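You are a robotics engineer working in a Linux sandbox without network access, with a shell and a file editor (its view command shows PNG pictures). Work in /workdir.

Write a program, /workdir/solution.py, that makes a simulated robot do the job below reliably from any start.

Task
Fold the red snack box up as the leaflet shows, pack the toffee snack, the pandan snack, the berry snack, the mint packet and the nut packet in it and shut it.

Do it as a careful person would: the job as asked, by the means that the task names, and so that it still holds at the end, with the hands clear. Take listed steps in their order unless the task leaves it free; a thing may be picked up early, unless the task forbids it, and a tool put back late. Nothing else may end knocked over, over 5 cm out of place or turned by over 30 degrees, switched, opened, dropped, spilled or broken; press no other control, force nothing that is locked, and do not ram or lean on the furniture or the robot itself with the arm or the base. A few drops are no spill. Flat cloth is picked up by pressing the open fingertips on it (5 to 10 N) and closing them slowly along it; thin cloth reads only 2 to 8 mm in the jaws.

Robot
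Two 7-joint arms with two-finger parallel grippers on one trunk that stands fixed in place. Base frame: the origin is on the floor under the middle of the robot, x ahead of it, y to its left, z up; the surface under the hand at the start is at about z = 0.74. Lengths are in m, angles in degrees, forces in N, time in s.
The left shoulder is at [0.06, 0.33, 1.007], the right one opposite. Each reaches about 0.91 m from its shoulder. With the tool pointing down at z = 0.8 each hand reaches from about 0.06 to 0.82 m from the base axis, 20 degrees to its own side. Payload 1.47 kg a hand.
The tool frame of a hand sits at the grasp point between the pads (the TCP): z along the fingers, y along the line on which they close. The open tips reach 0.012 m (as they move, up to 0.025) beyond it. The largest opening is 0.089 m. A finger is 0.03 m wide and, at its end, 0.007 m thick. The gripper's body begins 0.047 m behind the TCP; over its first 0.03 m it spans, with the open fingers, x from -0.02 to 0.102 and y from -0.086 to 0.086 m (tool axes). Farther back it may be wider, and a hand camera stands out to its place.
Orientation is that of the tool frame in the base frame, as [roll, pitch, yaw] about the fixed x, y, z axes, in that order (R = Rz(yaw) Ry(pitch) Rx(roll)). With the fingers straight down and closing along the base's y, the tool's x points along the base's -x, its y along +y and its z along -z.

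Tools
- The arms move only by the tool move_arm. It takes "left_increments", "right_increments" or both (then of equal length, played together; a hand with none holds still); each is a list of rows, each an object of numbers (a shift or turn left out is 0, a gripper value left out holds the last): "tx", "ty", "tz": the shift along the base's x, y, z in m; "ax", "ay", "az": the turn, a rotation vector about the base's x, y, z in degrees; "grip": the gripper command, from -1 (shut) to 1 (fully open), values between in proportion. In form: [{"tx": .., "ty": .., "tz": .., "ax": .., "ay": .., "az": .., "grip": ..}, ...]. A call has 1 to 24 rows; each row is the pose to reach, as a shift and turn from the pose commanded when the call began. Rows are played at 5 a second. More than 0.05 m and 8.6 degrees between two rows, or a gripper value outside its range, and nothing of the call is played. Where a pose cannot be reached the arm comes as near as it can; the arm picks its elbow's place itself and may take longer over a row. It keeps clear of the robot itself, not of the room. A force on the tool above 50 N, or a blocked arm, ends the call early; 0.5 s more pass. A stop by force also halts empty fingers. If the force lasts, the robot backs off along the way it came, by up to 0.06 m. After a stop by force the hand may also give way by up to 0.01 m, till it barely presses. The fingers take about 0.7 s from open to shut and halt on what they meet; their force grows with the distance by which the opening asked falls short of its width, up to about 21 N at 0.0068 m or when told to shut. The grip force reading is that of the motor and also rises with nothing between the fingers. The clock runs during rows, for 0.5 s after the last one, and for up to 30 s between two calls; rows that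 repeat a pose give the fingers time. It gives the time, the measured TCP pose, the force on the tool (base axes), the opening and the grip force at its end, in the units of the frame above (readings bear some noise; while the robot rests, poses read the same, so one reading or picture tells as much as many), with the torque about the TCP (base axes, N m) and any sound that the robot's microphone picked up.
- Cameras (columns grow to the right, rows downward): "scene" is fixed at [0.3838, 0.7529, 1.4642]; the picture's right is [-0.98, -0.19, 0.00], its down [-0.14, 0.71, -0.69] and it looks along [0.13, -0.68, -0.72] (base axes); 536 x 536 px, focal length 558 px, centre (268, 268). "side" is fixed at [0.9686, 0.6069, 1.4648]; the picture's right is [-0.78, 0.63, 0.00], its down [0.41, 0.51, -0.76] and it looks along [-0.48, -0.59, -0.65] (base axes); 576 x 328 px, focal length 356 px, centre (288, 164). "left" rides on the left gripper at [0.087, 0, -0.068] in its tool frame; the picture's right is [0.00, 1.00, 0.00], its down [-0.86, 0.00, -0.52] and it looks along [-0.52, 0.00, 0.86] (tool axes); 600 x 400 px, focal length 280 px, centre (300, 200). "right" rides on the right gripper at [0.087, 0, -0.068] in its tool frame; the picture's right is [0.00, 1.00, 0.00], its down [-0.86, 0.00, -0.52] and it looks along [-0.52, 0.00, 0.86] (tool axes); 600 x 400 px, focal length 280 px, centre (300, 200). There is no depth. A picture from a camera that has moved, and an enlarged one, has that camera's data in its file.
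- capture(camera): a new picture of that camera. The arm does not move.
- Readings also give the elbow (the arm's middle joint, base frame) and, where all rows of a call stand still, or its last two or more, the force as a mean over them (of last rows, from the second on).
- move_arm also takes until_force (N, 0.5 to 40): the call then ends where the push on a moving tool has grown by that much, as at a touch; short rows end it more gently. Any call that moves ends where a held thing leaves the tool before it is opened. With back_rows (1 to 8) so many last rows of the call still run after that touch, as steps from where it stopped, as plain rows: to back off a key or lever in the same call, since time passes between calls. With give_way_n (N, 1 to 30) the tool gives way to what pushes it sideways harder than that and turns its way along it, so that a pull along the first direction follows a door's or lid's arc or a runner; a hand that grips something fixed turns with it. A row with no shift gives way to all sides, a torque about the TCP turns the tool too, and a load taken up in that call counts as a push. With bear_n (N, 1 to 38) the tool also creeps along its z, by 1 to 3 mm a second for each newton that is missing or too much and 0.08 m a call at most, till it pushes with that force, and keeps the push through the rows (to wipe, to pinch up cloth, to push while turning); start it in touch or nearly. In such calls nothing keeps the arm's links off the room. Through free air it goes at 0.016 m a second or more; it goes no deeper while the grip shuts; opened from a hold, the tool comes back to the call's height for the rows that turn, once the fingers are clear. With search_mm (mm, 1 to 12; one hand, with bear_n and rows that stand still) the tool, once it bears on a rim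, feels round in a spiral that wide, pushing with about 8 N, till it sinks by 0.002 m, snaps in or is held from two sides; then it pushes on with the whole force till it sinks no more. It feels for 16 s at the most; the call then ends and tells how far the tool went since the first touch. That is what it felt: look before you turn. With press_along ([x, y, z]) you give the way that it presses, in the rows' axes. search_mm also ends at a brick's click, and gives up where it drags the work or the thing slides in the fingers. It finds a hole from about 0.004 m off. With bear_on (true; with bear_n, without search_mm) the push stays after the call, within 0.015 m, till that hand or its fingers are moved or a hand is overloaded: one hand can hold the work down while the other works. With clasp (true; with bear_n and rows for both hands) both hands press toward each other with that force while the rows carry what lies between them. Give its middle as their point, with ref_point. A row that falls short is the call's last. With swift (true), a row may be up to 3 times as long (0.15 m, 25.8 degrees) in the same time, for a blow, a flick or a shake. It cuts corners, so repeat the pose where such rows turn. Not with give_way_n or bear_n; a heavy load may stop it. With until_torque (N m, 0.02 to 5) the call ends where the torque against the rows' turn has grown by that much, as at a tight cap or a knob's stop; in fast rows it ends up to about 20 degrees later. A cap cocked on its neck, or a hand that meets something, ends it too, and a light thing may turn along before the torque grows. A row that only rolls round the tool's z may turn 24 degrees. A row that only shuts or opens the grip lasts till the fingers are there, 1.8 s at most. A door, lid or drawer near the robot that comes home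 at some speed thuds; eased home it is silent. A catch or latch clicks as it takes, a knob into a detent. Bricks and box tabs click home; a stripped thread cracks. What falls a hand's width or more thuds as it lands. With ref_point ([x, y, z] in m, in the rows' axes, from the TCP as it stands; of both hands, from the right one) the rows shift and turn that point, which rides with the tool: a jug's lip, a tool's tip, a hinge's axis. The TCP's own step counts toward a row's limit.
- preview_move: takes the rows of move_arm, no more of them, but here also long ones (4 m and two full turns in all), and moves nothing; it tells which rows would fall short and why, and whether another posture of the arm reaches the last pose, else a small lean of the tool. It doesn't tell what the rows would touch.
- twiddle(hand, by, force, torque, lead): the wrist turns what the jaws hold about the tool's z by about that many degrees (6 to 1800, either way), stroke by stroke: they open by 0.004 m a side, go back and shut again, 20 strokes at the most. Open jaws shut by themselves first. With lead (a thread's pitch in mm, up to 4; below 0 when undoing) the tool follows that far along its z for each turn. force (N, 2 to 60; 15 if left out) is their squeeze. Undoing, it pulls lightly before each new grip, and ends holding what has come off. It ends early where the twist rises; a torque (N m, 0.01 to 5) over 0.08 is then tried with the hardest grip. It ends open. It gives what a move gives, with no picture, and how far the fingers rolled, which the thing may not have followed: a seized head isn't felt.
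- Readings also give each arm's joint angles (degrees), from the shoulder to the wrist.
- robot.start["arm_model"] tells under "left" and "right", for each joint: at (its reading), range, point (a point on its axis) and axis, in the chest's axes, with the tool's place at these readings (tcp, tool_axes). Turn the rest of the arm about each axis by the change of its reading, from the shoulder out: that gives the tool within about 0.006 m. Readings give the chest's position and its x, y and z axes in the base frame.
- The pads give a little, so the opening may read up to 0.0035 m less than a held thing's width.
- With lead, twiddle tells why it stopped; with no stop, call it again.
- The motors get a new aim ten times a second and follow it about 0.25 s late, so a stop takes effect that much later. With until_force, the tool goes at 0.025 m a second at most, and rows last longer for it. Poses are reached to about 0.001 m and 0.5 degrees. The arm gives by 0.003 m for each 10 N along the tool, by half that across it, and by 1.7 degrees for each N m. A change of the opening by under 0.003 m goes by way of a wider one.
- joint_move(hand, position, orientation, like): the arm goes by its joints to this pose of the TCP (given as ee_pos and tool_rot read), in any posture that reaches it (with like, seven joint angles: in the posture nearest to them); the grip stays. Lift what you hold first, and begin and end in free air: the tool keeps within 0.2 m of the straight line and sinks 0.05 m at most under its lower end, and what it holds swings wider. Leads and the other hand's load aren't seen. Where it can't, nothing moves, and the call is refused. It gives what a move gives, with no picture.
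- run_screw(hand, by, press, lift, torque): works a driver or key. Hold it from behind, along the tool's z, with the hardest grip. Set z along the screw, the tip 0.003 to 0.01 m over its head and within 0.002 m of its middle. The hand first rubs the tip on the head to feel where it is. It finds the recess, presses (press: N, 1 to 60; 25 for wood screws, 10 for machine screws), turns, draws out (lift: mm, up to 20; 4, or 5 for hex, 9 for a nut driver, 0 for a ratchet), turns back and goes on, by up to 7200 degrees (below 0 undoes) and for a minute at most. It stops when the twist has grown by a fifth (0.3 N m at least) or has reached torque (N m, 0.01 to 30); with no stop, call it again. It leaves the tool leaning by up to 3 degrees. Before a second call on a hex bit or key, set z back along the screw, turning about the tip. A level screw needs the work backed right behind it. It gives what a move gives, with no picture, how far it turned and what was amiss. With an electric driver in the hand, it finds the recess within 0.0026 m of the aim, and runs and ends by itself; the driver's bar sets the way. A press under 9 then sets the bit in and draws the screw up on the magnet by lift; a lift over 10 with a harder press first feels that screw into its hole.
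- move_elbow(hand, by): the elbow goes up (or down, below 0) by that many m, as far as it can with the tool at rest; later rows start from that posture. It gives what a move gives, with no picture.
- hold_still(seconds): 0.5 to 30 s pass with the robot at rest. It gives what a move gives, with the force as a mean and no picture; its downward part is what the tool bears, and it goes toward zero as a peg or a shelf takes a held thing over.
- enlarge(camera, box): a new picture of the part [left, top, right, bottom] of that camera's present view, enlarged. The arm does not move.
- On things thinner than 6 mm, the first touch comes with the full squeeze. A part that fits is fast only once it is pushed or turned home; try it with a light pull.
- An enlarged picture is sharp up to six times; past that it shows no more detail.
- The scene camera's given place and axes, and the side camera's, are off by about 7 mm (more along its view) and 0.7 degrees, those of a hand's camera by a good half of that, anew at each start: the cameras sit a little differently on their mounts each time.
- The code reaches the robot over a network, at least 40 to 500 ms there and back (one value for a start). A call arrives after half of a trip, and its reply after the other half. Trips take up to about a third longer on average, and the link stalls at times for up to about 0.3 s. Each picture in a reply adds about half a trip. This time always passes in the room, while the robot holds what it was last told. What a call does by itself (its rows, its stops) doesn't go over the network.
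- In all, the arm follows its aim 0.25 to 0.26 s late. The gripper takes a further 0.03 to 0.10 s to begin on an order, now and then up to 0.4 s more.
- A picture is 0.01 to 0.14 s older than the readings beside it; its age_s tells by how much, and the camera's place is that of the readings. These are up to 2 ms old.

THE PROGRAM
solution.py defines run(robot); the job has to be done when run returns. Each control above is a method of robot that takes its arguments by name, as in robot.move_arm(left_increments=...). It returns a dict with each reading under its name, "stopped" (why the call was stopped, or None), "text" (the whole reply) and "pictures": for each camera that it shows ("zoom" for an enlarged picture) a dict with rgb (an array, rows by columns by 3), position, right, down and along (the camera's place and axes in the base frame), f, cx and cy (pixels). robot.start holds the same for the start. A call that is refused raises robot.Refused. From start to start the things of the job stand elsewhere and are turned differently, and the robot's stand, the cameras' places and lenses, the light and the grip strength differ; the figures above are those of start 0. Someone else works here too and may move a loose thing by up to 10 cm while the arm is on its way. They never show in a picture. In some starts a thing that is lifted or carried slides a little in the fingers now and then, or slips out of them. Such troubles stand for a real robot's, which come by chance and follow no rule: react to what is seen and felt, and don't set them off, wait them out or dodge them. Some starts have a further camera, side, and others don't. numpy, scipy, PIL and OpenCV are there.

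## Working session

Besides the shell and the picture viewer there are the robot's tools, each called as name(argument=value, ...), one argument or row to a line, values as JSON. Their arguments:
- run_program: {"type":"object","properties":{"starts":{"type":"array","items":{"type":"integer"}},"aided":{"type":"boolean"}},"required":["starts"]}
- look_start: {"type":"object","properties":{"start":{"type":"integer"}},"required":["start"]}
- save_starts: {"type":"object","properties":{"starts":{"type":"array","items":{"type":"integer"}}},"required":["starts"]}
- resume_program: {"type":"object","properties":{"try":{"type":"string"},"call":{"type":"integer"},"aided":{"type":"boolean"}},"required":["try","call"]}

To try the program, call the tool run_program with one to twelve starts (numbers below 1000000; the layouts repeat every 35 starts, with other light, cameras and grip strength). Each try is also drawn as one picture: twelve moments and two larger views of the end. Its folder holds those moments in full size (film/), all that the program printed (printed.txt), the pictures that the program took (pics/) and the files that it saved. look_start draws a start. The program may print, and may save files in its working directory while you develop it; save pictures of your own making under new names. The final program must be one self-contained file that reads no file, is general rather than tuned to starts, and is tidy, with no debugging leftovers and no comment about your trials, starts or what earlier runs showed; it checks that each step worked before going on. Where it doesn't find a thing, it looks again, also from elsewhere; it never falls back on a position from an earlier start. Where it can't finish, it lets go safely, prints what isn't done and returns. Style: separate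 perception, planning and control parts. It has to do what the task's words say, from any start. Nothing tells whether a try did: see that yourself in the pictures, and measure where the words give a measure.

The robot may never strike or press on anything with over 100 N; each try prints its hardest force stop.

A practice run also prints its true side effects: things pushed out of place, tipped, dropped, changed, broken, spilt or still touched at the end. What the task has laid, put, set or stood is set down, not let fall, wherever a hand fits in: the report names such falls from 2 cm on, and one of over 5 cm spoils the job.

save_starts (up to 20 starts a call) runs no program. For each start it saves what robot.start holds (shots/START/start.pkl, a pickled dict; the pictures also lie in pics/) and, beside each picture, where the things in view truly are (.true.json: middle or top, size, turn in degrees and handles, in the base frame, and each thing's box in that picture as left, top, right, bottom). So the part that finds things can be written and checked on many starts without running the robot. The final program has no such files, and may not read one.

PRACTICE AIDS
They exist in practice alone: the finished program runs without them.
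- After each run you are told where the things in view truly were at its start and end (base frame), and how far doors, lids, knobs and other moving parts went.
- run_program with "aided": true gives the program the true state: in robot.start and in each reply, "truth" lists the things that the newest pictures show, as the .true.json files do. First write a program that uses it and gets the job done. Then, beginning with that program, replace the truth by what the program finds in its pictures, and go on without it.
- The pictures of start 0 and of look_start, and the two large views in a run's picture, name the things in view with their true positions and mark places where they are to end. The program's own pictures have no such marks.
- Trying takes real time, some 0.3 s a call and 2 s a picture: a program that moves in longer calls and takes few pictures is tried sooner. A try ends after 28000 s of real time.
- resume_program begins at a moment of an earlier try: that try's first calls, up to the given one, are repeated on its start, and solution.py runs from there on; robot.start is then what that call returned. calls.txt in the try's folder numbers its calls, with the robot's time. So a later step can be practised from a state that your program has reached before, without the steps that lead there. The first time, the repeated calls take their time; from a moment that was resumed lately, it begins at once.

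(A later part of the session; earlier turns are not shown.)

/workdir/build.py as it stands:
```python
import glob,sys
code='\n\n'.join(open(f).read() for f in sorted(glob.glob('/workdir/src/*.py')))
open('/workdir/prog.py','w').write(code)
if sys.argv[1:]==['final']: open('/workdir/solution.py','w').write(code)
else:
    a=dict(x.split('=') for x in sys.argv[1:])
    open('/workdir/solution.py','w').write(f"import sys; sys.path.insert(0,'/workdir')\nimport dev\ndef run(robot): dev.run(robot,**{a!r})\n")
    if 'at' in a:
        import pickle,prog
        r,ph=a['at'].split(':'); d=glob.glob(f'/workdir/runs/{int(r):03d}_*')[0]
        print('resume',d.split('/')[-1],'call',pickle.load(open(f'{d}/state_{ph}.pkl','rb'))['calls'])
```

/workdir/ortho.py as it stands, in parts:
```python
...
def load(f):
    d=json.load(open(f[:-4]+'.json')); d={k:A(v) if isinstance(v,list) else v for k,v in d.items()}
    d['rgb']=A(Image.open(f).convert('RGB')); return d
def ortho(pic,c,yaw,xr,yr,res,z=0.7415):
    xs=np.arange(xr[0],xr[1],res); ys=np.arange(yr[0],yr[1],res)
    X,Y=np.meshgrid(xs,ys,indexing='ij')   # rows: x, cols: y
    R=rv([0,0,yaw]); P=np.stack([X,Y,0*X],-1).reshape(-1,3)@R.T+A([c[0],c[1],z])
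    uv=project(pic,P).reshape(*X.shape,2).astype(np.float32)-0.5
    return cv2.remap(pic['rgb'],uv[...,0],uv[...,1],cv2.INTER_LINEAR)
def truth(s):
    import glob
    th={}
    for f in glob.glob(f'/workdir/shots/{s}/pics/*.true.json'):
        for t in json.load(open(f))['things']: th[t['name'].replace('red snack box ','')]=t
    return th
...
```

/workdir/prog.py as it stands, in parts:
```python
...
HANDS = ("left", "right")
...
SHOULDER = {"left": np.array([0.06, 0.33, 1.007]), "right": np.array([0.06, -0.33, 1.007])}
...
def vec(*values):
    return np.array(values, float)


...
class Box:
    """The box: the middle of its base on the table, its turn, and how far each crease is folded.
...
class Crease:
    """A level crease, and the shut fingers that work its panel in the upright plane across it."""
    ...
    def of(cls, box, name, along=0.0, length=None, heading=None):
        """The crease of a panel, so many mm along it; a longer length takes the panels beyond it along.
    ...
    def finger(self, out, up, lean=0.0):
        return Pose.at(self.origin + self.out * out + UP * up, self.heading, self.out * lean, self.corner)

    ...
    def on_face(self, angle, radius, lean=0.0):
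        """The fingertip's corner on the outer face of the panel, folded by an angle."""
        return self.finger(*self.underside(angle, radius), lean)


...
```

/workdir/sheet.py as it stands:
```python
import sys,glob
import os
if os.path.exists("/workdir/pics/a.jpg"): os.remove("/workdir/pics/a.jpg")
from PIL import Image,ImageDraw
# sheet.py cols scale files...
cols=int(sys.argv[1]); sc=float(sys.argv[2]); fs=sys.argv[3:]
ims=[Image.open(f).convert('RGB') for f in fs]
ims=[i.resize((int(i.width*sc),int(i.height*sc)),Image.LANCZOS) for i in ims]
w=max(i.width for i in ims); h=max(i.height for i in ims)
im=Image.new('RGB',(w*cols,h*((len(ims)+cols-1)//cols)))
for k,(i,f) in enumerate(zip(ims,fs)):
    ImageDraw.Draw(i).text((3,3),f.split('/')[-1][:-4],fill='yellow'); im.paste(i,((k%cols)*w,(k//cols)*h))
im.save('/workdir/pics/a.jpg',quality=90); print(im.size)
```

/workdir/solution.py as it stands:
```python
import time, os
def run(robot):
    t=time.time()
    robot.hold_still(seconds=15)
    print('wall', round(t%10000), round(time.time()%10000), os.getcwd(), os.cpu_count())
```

run_program(
  starts=[3,3,3,11,11,11,18,18],
)

```text
start 3: the program ran to its end; ended at 16 s after 1 calls; force stops 0; side effects: none; picture: runs/053_start3/film.png
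truly, at the start (base frame, m): red snack box middle [0.57, -0.011, 0.741], turned 8.0 degrees; toffee snack middle [0.435, -0.213, 0.749], turned -6.0 degrees; red snack box inside top [0.57, -0.009, 0.743], turned 8.0 degrees; pandan snack middle [0.514, -0.358, 0.749], turned -91.0 degrees; berry snack middle [0.667, -0.256, 0.749], turned 157.0 degrees; mint packet middle [0.499, 0.465, 0.749], turned 154.0 degrees; nut packet middle [0.58, 0.44, 0.75], turned 95.0 degrees; red snack box left front ear middle [0.469, -0.134, 0.741], turned to -0.0 degrees (shut 90.0, open 0.0); red snack box left lid wing middle [0.432, 0.186, 0.741], turned to 0.0 degrees (shut 90.0, open 0.0); red snack box left back ear middle [0.437, 0.079, 0.741], turned to 0.0 degrees (shut 90.0, open 0.0); red snack box left side middle [0.453, -0.028, 0.741], turned to 0.0 degrees (shut 90.0, open 0.0); red snack box wall top middle [0.59, -0.147, 0.741], turned to -0.0 degrees (shut 90.0, open 0.0); red snack box inner wall middle [0.595, -0.176, 0.741], turned to -0.0 degrees (shut 90.0, open 0.0); red snack box front wall middle [0.586, -0.118, 0.741], turned to -0.0 degrees (shut 90.0, open 0.0); red snack box lid middle [0.539, 0.198, 0.741], turned to 0.0 degrees (shut 90.0, open 0.0); red snack box back wall middle [0.554, 0.097, 0.741], turned to -0.0 degrees (shut 90.0, open 0.0)
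truly, at the end (base frame, m): red snack box middle [0.57, -0.011, 0.741], turned 8.0 degrees; toffee snack middle [0.435, -0.213, 0.749], turned -6.0 degrees; red snack box inside top [0.57, -0.009, 0.743], turned 8.0 degrees; pandan snack middle [0.514, -0.358, 0.749], turned -91.0 degrees; berry snack middle [0.667, -0.256, 0.749], turned 157.0 degrees; mint packet middle [0.499, 0.465, 0.749], turned 154.0 degrees; nut packet middle [0.58, 0.44, 0.75], turned 95.0 degrees; red snack box left front ear middle [0.469, -0.134, 0.741], turned to -0.0 degrees (shut 90.0, open 0.0); red snack box left lid wing middle [0.432, 0.186, 0.741], turned to 0.0 degrees (shut 90.0, open 0.0); red snack box left back ear middle [0.437, 0.079, 0.741], turned to 0.0 degrees (shut 90.0, open 0.0); red snack box left side middle [0.453, -0.028, 0.741], turned to 0.0 degrees (shut 90.0, open 0.0); red snack box wall top middle [0.59, -0.147, 0.741], turned to -0.0 degrees (shut 90.0, open 0.0); red snack box inner wall middle [0.595, -0.176, 0.741], turned to -0.0 degrees (shut 90.0, open 0.0); red snack box front wall middle [0.586, -0.118, 0.741], turned to -0.0 degrees (shut 90.0, open 0.0); red snack box lid middle [0.539, 0.198, 0.741], turned to 0.0 degrees (shut 90.0, open 0.0); red snack box back wall middle [0.554, 0.097, 0.741], turned to -0.0 degrees (shut 90.0, open 0.0)
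truly, parts that move: red snack box left front ear turns from 90 (shut) to 0 (open) degrees: -0 at the start, -0 to -0 on the way, -0 at the end; red snack box left lid wing turns from 90 (shut) to 0 (open) degrees: 0 at the start, 0 to 0 on the way, 0 at the end; red snack box left back ear turns from 90 (shut) to 0 (open) degrees: 0 at the start, 0 to 0 on the way, 0 at the end; red snack box left side turns from 90 (shut) to 0 (open) degrees: 0 at the start, 0 to 0 on the way, 0 at the end; red snack box wall top turns from 90 (shut) to 0 (open) degrees: -0 at the start, -0 to -0 on the way, -0 at the end; red snack box inner wall turns from 90 (shut) to 0 (open) degrees: -0 at the start, -0 to -0 on the way, -0 at the end; red snack box front wall turns from 90 (shut) to 0 (open) degrees: -0 at the start, -0 to -0 on the way, -0 at the end; red snack box lid turns from 90 (shut) to 0 (open) degrees: 0 at the start, 0 to 0 on the way, 0 at the end
wall 6018 6031 /workdir/runs/053_start3 2

start 11: the program ran to its end; ended at 16 s after 1 calls; force stops 0; side effects: none; picture: runs/053_start11/film.png
truly, at the start (base frame, m): red snack box middle [0.6, -0.017, 0.741], turned 0.0 degrees; toffee snack middle [0.804, -0.218, 0.749], turned -97.0 degrees; red snack box inside top [0.6, -0.015, 0.743], turned 0.0 degrees; pandan snack middle [0.576, -0.397, 0.749], turned 79.0 degrees; berry snack middle [0.72, -0.388, 0.749], turned 123.0 degrees; mint packet middle [0.752, 0.499, 0.749], turned -25.0 degrees; nut packet middle [0.703, 0.354, 0.75], turned -66.0 degrees; red snack box left front ear middle [0.483, -0.125, 0.741], turned to -0.0 degrees (shut 90.0, open 0.0); red snack box inner wall middle [0.602, -0.184, 0.741], turned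 to -0.0 degrees (shut 90.0, open 0.0); red snack box left side middle [0.482, -0.018, 0.741], turned to -0.0 degrees (shut 90.0, open 0.0); red snack box wall top middle [0.601, -0.155, 0.741], turned to -0.0 degrees (shut 90.0, open 0.0); red snack box front wall middle [0.601, -0.125, 0.741], turned to -0.0 degrees (shut 90.0, open 0.0); red snack box left back ear middle [0.481, 0.09, 0.741], turned to 0.0 degrees (shut 90.0, open 0.0); red snack box right front ear middle [0.719, -0.123, 0.741], turned to -0.0 degrees (shut 90.0, open 0.0); red snack box back wall middle [0.599, 0.092, 0.741], turned to -0.0 degrees (shut 90.0, open 0.0); red snack box right side middle [0.718, -0.016, 0.741], turned to 0.0 degrees (shut 90.0, open 0.0)
truly, at the end (base frame, m): red snack box middle [0.6, -0.017, 0.741], turned 0.0 degrees; toffee snack middle [0.804, -0.218, 0.749], turned -97.0 degrees; red snack box inside top [0.6, -0.015, 0.743], turned 0.0 degrees; pandan snack middle [0.576, -0.397, 0.749], turned 79.0 degrees; berry snack middle [0.72, -0.388, 0.749], turned 123.0 degrees; mint packet middle [0.752, 0.499, 0.749], turned -25.0 degrees; nut packet middle [0.703, 0.354, 0.75], turned -66.0 degrees; red snack box left front ear middle [0.483, -0.125, 0.741], turned to -0.0 degrees (shut 90.0, open 0.0); red snack box inner wall middle [0.602, -0.184, 0.741], turned to -0.0 degrees (shut 90.0, open 0.0); red snack box left side middle [0.482, -0.018, 0.741], turned to -0.0 degrees (shut 90.0, open 0.0); red snack box wall top middle [0.601, -0.155, 0.741], turned to -0.0 degrees (shut 90.0, open 0.0); red snack box front wall middle [0.601, -0.125, 0.741], turned to -0.0 degrees (shut 90.0, open 0.0); red snack box left back ear middle [0.481, 0.09, 0.741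], turned to 0.0 degrees (shut 90.0, open 0.0); red snack box right front ear middle [0.719, -0.123, 0.741], turned to -0.0 degrees (shut 90.0, open 0.0); red snack box back wall middle [0.599, 0.092, 0.741], turned to -0.0 degrees (shut 90.0, open 0.0); red snack box right side middle [0.718, -0.016, 0.741], turned to 0.0 degrees (shut 90.0, open 0.0)
truly, parts that move: red snack box left front ear turns from 90 (shut) to 0 (open) degrees: -0 at the start, -0 to -0 on the way, -0 at the end; red snack box inner wall turns from 90 (shut) to 0 (open) degrees: -0 at the start, -0 to -0 on the way, -0 at the end; red snack box left side turns from 90 (shut) to 0 (open) degrees: -0 at the start, -0 to -0 on the way, -0 at the end; red snack box wall top turns from 90 (shut) to 0 (open) degrees: -0 at the start, -0 to -0 on the way, -0 at the end; red snack box front wall turns from 90 (shut) to 0 (open) degrees: -0 at the start, -0 to -0 on the way, -0 at the end; red snack box left back ear turns from 90 (shut) to 0 (open) degrees: 0 at the start, 0 to 0 on the way, 0 at the end; red snack box right front ear turns from 90 (shut) to 0 (open) degrees: -0 at the start, -0 to -0 on the way, -0 at the end; red snack box back wall turns from 90 (shut) to 0 (open) degrees: -0 at the start, -0 to -0 on the way, -0 at the end
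wall 6020 6033 /workdir/runs/053_start11 2

start 18: the program ran to its end; ended at 16 s after 1 calls; force stops 0; side effects: none; picture: runs/053_start18/film.png
truly, at the start (base frame, m): red snack box middle [0.543, 0.016, 0.741], turned 34.0 degrees; toffee snack middle [0.417, -0.401, 0.749], turned -115.0 degrees; red snack box inside top [0.543, 0.017, 0.743], turned 34.0 degrees; pandan snack middle [0.542, -0.365, 0.749], turned 70.0 degrees; berry snack middle [0.671, -0.277, 0.749], turned -126.0 degrees; mint packet middle [0.515, 0.397, 0.749], turned 89.0 degrees; nut packet middle [0.626, 0.336, 0.75], turned -59.0 degrees; red snack box left lid wing middle [0.334, 0.134, 0.741], turned to 0.0 degrees (shut 90.0, open 0.0); red snack box left back ear middle [0.385, 0.039, 0.741], turned to 0.0 degrees (shut 90.0, open 0.0); red snack box lid middle [0.425, 0.191, 0.741], turned to -0.0 degrees (shut 90.0, open 0.0); red snack box left front ear middle [0.506, -0.139, 0.741], turned to -0.0 degrees (shut 90.0, open 0.0); red snack box back wall middle [0.483, 0.106, 0.741], turned to -0.0 degrees (shut 90.0, open 0.0); red snack box lid flap middle [0.37, 0.273, 0.741], turned to 0.0 degrees (shut 90.0, open 0.0); red snack box left side middle [0.445, -0.05, 0.741], turned to 0.0 degrees (shut 90.0, open 0.0); red snack box right lid wing middle [0.513, 0.254, 0.741], turned to 0.0 degrees (shut 90.0, open 0.0); red snack box right back ear middle [0.581, 0.171, 0.741], turned to 0.0 degrees (shut 90.0, open 0.0)
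truly, at the end (base frame, m): red snack box middle [0.543, 0.016, 0.741], turned 34.0 degrees; toffee snack middle [0.417, -0.401, 0.749], turned -115.0 degrees; red snack box inside top [0.543, 0.017, 0.743], turned 34.0 degrees; pandan snack middle [0.542, -0.365, 0.749], turned 70.0 degrees; berry snack middle [0.671, -0.277, 0.749], turned -126.0 degrees; mint packet middle [0.515, 0.397, 0.749], turned 89.0 degrees; nut packet middle [0.626, 0.336, 0.75], turned -59.0 degrees; red snack box left lid wing middle [0.334, 0.134, 0.741], turned to 0.0 degrees (shut 90.0, open 0.0); red snack box left back ear middle [0.385, 0.039, 0.741], turned to 0.0 degrees (shut 90.0, open 0.0); red snack box lid middle [0.425, 0.191, 0.741], turned to -0.0 degrees (shut 90.0, open 0.0); red snack box left front ear middle [0.506, -0.139, 0.741], turned to -0.0 degrees (shut 90.0, open 0.0); red snack box back wall middle [0.483, 0.106, 0.741], turned to -0.0 degrees (shut 90.0, open 0.0); red snack box lid flap middle [0.37, 0.273, 0.741], turned to 0.0 degrees (shut 90.0, open 0.0); red snack box left side middle [0.445, -0.05, 0.741], turned to 0.0 degrees (shut 90.0, open 0.0); red snack box right lid wing middle [0.513, 0.254, 0.741], turned to 0.0 degrees (shut 90.0, open 0.0); red snack box right back ear middle [0.581, 0.171, 0.741], turned to 0.0 degrees (shut 90.0, open 0.0)
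truly, parts that move: red snack box left lid wing turns from 90 (shut) to 0 (open) degrees: 0 at the start, 0 to 0 on the way, 0 at the end; red snack box left back ear turns from 90 (shut) to 0 (open) degrees: 0 at the start, 0 to 0 on the way, 0 at the end; red snack box lid turns from 90 (shut) to 0 (open) degrees: -0 at the start, -0 to -0 on the way, -0 at the end; red snack box left front ear turns from 90 (shut) to 0 (open) degrees: -0 at the start, -0 to -0 on the way, -0 at the end; red snack box back wall turns from 90 (shut) to 0 (open) degrees: -0 at the start, -0 to -0 on the way, -0 at the end; red snack box lid flap turns from 90 (shut) to 0 (open) degrees: 0 at the start, 0 to 0 on the way, 0 at the end; red snack box left side turns from 90 (shut) to 0 (open) degrees: 0 at the start, 0 to 0 on the way, 0 at the end; red snack box right lid wing turns from 90 (shut) to 0 (open) degrees: 0 at the start, 0 to 0 on the way, 0 at the end
wall 6020 6033 /workdir/runs/053_start18 2
```

```bash
cd /workdir; ls runs | tail -9
```

```text
047_start3
048_start3
049_start3
050_start3
051_start3
052_start3
053_start11
053_start18
053_start3
```

```bash
cd /workdir; cat lib.py ortho.py tr.py; cat t.py | head -60
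```

```text
import numpy as np, math
from scipy.spatial.transform import Rotation as Rot
A=np.array
def rpy(v): return Rot.from_euler('xyz',v,degrees=True).as_matrix()
def rv(v): return Rot.from_rotvec(v,degrees=True).as_matrix()
def unit(v): v=A(v,float); return v/np.linalg.norm(v)
def frame(z,x=None,y=None):
    z=unit(z)
    if x is not None:
        x=A(x,float); x=unit(x-z*(x@z)); y=np.cross(z,x)
    else:
        y=A(y,float); y=unit(y-z*(y@z)); x=np.cross(y,z)
    return np.column_stack([x,y,z])
DOWN=frame([0,0,-1],x=[-1,0,0])
class Bot:
    def __init__(s,robot):
        s.r=robot; s.last=robot.start; s.cmd={}; s.truth={}; s.take(robot.start)
        for h in('left','right'): s.sync(h)
    def take(s,r):
        if 'left_ee_pos' in r: s.last=r
        for t in r.get('truth',[]) or []: s.truth[t['name'].replace('red snack box ','')]=t
        return r
    def sync(s,h): s.cmd[h]=(A(s.last[h+'_ee_pos']),rpy(s.last[h+'_tool_rot']))
    def pose(s,h): return A(s.last[h+'_ee_pos']),rpy(s.last[h+'_tool_rot'])
    def force(s,h): return A(s.last[h+'_wrist_force'])
    def play(s,paths,step=0.04,turn=7.5,**kw):
        """paths: hand -> list of (pos,R,grip) of equal length; played in sync"""
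        hs=list(paths); n=len(paths[hs[0]]); rows={h:[] for h in hs}
        prev={h:s.cmd[h] for h in hs}
        for i in range(n):
            k=1
            for h in hs:
                p,R,g=paths[h][i]; p0,R0=prev[h]
                k=max(k,math.ceil(np.linalg.norm(p-p0)/step),math.ceil(np.degrees(Rot.from_matrix(R@R0.T).magnitude())/turn))
            for h in hs:
                p,R,g=paths[h][i]; p0,R0=prev[h]; w=Rot.from_matrix(R@R0.T).as_rotvec()
                for j in range(1,k+1): rows[h].append((p0+(p-p0)*j/k,Rot.from_rotvec(w*j/k).as_matrix()@R0,g))
                prev[h]=(p,R)
        N=len(rows[hs[0]])
        for a in range(0,N,24):
            args={}
            for h in hs:
                p0,R0=s.cmd[h]; L=[]
                for p,R,g in rows[h][a:a+24]:
                    d=p-p0; w=Rot.from_matrix(R@R0.T).as_rotvec(degrees=True)
                    row=dict(zip(('tx','ty','tz','ax','ay','az'),map(float,[*d,*w])))
                    if g is not None: row['grip']=float(g)
                    L.append(row)
                args[h+'_increments']=L
            r=s.take(s.r.move_arm(**args,**kw))
            for h in hs:
                s.cmd[h]=rows[h][min(a+24,N)-1][:2]
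                if r['stopped'] or np.linalg.norm(s.pose(h)[0]-s.cmd[h][0])>0.01:
                    print('  !',h,str(r['stopped'])[:70],'off',np.round(s.pose(h)[0]-s.cmd[h][0],4)); s.sync(h)
            if r['stopped']: break
        return r
    def go(s,h,p,R=None,g=None,**kw):
        return s.play({h:[(A(p,float),s.cmd[h][1] if R is None else R,g)]},**kw)
def gw(w): return w/0.089*2-1
def project(pic,P):
    d=np.atleast_2d(P)-pic['position']; z=d@pic['along']
    return np.column_stack([pic['cx']+pic['f']*(d@pic['right'])/z,pic['cy']+pic['f']*(d@pic['down'])/z])
def zoom(b,cam,P,half):
    pic=b.r.start['pictures'].get(cam) if not hasattr(b,'cams') else b.cams[cam]
    u,v=project(pic,P)[0]; H,W=pic['rgb'].shape[:2]
    hw=half*W/H
    u=min(max(u,hw),W-hw); v=min(max(v,half),H-half)
    return b.take(b.r.enlarge(camera=cam,box=[int(u-hw),int(v-half),int(u+hw),int(v+half)]))
def tip(w): return 0.012-0.042+math.sqrt(0.055**2-(w/2-0.009)**2)
class Arm:
    def __init__(s,start,h):
        m=start['arm_model'][h]; c=A(start['chest position']); s.q0=A(m['at']); s.lim=A(m['range'])
        s.pt=A(m['point'])+c; s.ax=A([unit(a) for a in m['axis']]); s.p0=A(m['tcp'])+c
        s.R0=Rot.from_matrix(A(m['tool_axes']).T).as_matrix()
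        s.K=[A([[0,-a[2],a[1]],[a[2],0,-a[0]],[-a[1],a[0],0]]) for a in s.ax]
    def fk(s,q):
        R=np.eye(3); t=np.zeros(3); P=[];X=[]
        for i,d in enumerate(np.radians(q-s.q0)):
            P.append(R@s.pt[i]+t); X.append(R@s.ax[i])
            Ri=np.eye(3)+math.sin(d)*s.K[i]+(1-math.cos(d))*s.K[i]@s.K[i]
            t=t+R@(s.pt[i]-Ri@s.pt[i]); R=R@Ri
        return R@s.p0+t,R@s.R0,A(P),A(X)
    def ik(s,p,R,q=None,n=80):
        if q is None:
            az=np.degrees(math.atan2(p[1]-s.pt[0][1],p[0]-s.pt[0][0]))*s.ax[0][2]
            best=None
            for j7 in(-120,0,120):
                r=s.ik(p,R,A([az,20,0,90,0,70,j7],float))
                if best is None or r[1]+1e-6*abs(r[0][6])<best[1]+1e-6*abs(best[0][6]): best=r
            return best
        q=A(q,float)
        for it in range(n):
            pp,RR,P,X=s.fk(q); e=np.r_[p-pp,0.3*Rot.from_matrix(R@RR.T).as_rotvec()]
            J=np.vstack([np.cross(X,pp-P).T,0.3*X.T]); Ji=J.T@np.linalg.inv(J@J.T+1e-4*np.eye(6))
            z=np.zeros(7); z[2]=-0.3*np.radians(q[2])*(it<n-15)
            d=Ji@e+z-Ji@(J@z); d*=min(1,0.3/np.abs(d).max()) if np.abs(d).max()>0 else 1
            q=np.clip(q+np.degrees(d),s.lim[:,0]+3,s.lim[:,1]-3)
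        return q,np.linalg.norm(e)
def jump(b,h,p,R):
    if not hasattr(b,'arms'): b.arms={k:Arm(b.r.start,k) for k in('left','right')}
    q,e=b.arms[h].ik(A(p),R)
    r=b.take(b.r.joint_move(hand=h,position=[float(x) for x in p],orientation=[float(x) for x in Rot.from_matrix(R).as_euler('xyz',degrees=True)],like=[float(x) for x in q]))
    b.sync(h)
    return r
def angles(b,r=None):
    T=r['truth'] if r else b.truth.values()
    return ' '.join(f"{''.join(w[0] for w in t['name'].split()[3:])}={t['now']:.1f}" for t in T if 'now' in t and abs(t['now'])>1.5)
def boxpose(b):
    t=b.truth['red snack box']; return A(t['centre'][:2]+[0.74]),rv([0,0,t['yaw']])
def st(b,h):
    L=b.last; return f"{h[0]} p{np.round(b.pose(h)[0]*1000,1)} f{L[h+'_wrist_force']} w{L[h+'_grip_width']}"
def still(b,h,n=3,**kw): return b.play({h:[(*b.cmd[h],None)]*n},**kw)
def creep(b,h,p,R=None,n=3,**kw):
    R=b.cmd[h][1] if R is None else R
    return b.play({h:[(A(p),R,None)]*n},**kw)
import json,pickle,numpy as np,cv2
from lib import *
from PIL import Image
def load(f):
    d=json.load(open(f[:-4]+'.json')); d={k:A(v) if isinstance(v,list) else v for k,v in d.items()}
    d['rgb']=A(Image.open(f).convert('RGB')); return d
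def ortho(pic,c,yaw,xr,yr,res,z=0.7415):
    xs=np.arange(xr[0],xr[1],res); ys=np.arange(yr[0],yr[1],res)
    X,Y=np.meshgrid(xs,ys,indexing='ij')   # rows: x, cols: y
    R=rv([0,0,yaw]); P=np.stack([X,Y,0*X],-1).reshape(-1,3)@R.T+A([c[0],c[1],z])
    uv=project(pic,P).reshape(*X.shape,2).astype(np.float32)-0.5
    return cv2.remap(pic['rgb'],uv[...,0],uv[...,1],cv2.INTER_LINEAR)
def truth(s):
    import glob
    th={}
    for f in glob.glob(f'/workdir/shots/{s}/pics/*.true.json'):
        for t in json.load(open(f))['things']: th[t['name'].replace('red snack box ','')]=t
    return th
if __name__=='__main__':
    im=np.zeros((7*250,5*350,3),np.uint8)
    for s in range(35):
        d=pickle.load(open(f'shots/{s}/start.pkl','rb')); b=truth(s)['red snack box']
        o=ortho(d['pictures']['scene'],[0,0],0,(0.2,1.2),(-0.7,0.7),0.004)[:250,:350].copy()
        for x in range(0,250,25): o[x,::10]=255
        cv2.putText(o,str(s),(5,20),0,0.7,(255,255,0),2)
        im[(s//5)*250:(s//5+1)*250,(s%5)*350:(s%5+1)*350]=o
    Image.fromarray(im).save('pics/a.jpg',quality=88)
import sys,glob,re
d=sorted(glob.glob('/workdir/runs/*_start*'))[-1] if len(sys.argv)<2 or sys.argv[1]=='-' else glob.glob(f'/workdir/runs/{int(sys.argv[1]):03d}_*')[0]
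a=int(sys.argv[2]) if len(sys.argv)>2 else 0; b=int(sys.argv[3]) if len(sys.argv)>3 else 9999
prev={}
for l in open(d+'/trace.txt'):
    l=l.rstrip(); m=re.match(r'\d+',l)
    if m and not a<=int(m.group())<=b: continue
    if re.search(r'capture \w+$',l): continue
    def cut(m):
        p=[float(x) for x in m.group(2).split(',')]; q=prev.get(m.group(1)); prev[m.group(1)]=p
        if q and max(abs(x-y) for x,y in zip(p,q))<1.6 and 'f(' in m.group() and abs(float(m.group().split(',')[-1][:-1]))>12: return ''
        return m.group()
    l=re.sub(r' ([LR])\(([^)]*)\)(w\d+)?(f\([^)]*\))?',cut,l)
    l=re.sub(r'^(\d+) (\S*\.)?(\w+\.\w+)',r'\1 \3',l).replace('stopped in ','').replace('the commanded pose','')
    print(l[:230])
import pickle,numpy as np,lib,prog
from prog import *
s=pickle.load(open('shots/3/start.pkl','rb'))
arm={h:lib.Arm(s,h) for h in HANDS}
st=pickle.load(open('runs/052_start3/state_near_wing.pkl','rb')); print(st['reading']['left_joint angles'],st['reading']['right_joint angles'])
for ph in 'lay_back'.split(): st=pickle.load(open(f'runs/050_start3/state_{ph}.pkl','rb')); print(ph,st['reading']['left_joint angles'],st['reading']['right_joint angles'])
for ph in 'far_wing flap stand_up'.split(): st=pickle.load(open(f'runs/052_start3/state_{ph}.pkl','rb')); print(ph,st['reading']['left_joint angles'],st['reading']['right_joint angles'])
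for xc,yc in((.437,-.081),(.42,-.1)):
  b=Box(vec(xc,yc,.74),0,1)
  for hd in(90,0):
    for y in (235,30):
      p=Pose.at(b.place(-160,y,-26),hd,vec(-10,0,0)); q,e=arm['left'].ik(p.position,p.axes); print(xc,hd,y,np.round(q),round(e,4),np.round(p.wrist-SHOULDER['left'],3))
```

```bash
cd /workdir && python build.py >/dev/null; cat > t.py <<'EOF'
import pickle,numpy as np,lib,prog
from prog import *
s=pickle.load(open('shots/3/start.pkl','rb'))
arm={h:lib.Arm(s,h) for h in HANDS}
for xc,yc in((.42,-.1),(.47,-.1),(.56,-.135)):
  b=Box(vec(xc,yc,.74),0,1)
  for name,al,h in(('near side',0,'left'),('near side',0,'right'),('near wing',10,'right'),('near wing',10,'left')):
    c=Crease.of(b,name,al)
    out=[]
    for p in (c.finger(c.length+.02,-.026,10),c.on_face(165,.035,20)):
      q,e=arm[h].ik(p.position,p.axes); out.append(f"{np.round(q).astype(int)} {e:.3f} r={np.linalg.norm((p.wrist-SHOULDER[h])[:2]):.2f}")
    print(xc,name,h,*out)
EOF
python t.py
```

```text
0.42 near side left [ 69  23   0 132 -24  23 -89] 0.000 r=0.45 [ 60  23   0 125 -41  27 -84] 0.000 r=0.47
0.42 near side right [ 47   2   0 166 -53   9 -81] 0.000 r=0.27 [ 37   2   0 156 -67  13 -78] 0.000 r=0.30
0.42 near wing right [ 70  28   0 124 -21  27 -92] 0.000 r=0.49 [ 62  28   0 118 -37  30 -86] 0.000 r=0.51
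0.42 near wing left [ 38   0   0 169 -60   7 -83] 0.000 r=0.24 [ 29   0   0 160 -73  10 -79] 0.000 r=0.28
0.47 near side left [ 64  26   0 128 -23  24 -96] 0.000 r=0.47 [ 55  27   0 120 -39  27 -91] 0.000 r=0.49
0.47 near side right [ 40   6   0 161 -48   9 -92] 0.000 r=0.29 [ 32   8   0 150 -64  12 -87] 0.000 r=0.34
0.47 near wing right [ 64  30   0 120 -20  27 -98] 0.000 r=0.50 [ 58  31   0 113 -35  30 -92] 0.000 r=0.53
0.47 near wing left [ 32   5   0 163 -54   7 -95] 0.000 r=0.28 [ 25   6   0 153 -69   9 -87] 0.000 r=0.32
0.56 near side left [  57   35    0  111  -17   29 -108] 0.000 r=0.54 [  51   38    0  101  -31   31 -104] 0.000 r=0.57
0.56 near side right [  28   11    0  154  -38    8 -115] 0.000 r=0.34 [  21   15    0  141  -54    9 -106] 0.000 r=0.39
0.56 near wing right [  54   32    0  117  -19   26 -110] 0.000 r=0.52 [  48   35    0  108  -33   28 -104] 0.000 r=0.55
0.56 near wing left [  33   15    0  148  -32   10 -116] 0.000 r=0.37 [  26   18    0  137  -50   11 -106] 0.000 r=0.41
```

```bash
cd /workdir && python sheet.py 3 1 shots/13/pics/*scene.png shots/17/pics/*scene.png shots/12/pics/*scene.png shots/16/pics/*scene.png shots/32/pics/*scene.png shots/30/pics/*scene.png; python - <<'EOF'
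import ortho,json
t=ortho.truth(13)
for k,v in t.items():
    if 'now' not in v: print(k,{a:b for a,b in v.items() if a!='name'})
EOF
```

```text
(1608, 1072)
red snack box {'centre': [0.636, 0.115, 0.741], 'size': [0.183, 0.163, 0.003], 'yaw': -26.0, 'tilt': 0, 'foot_top_z': [0.74, 0.743], 'box': [144, 153, 285, 281]}
toffee snack {'centre': [0.514, -0.183, 0.749], 'size': [0.1, 0.038, 0.018], 'yaw': 92.0, 'tilt': 0, 'foot_top_z': [0.74, 0.758]}
inside {'top': [0.637, 0.116, 0.743], 'size': [0.156, 0.126], 'yaw': -26.0}
pandan snack {'centre': [0.695, -0.314, 0.749], 'size': [0.1, 0.038, 0.018], 'yaw': 5.0, 'tilt': 0, 'foot_top_z': [0.74, 0.758]}
berry snack {'centre': [0.733, -0.163, 0.749], 'size': [0.1, 0.038, 0.018], 'yaw': 3.0, 'tilt': 0, 'foot_top_z': [0.74, 0.758], 'box': [24, 253, 77, 298]}
mint packet {'centre': [0.649, 0.554, 0.749], 'size': [0.04, 0.055, 0.018], 'yaw': -35.0, 'tilt': 0, 'foot_top_z': [0.74, 0.758], 'box': [474, 213, 524, 253]}
nut packet {'centre': [0.483, 0.485, 0.75], 'size': [0.04, 0.055, 0.02], 'yaw': -103.0, 'tilt': 0, 'foot_top_z': [0.74, 0.76], 'box': [463, 98, 527, 153]}
```

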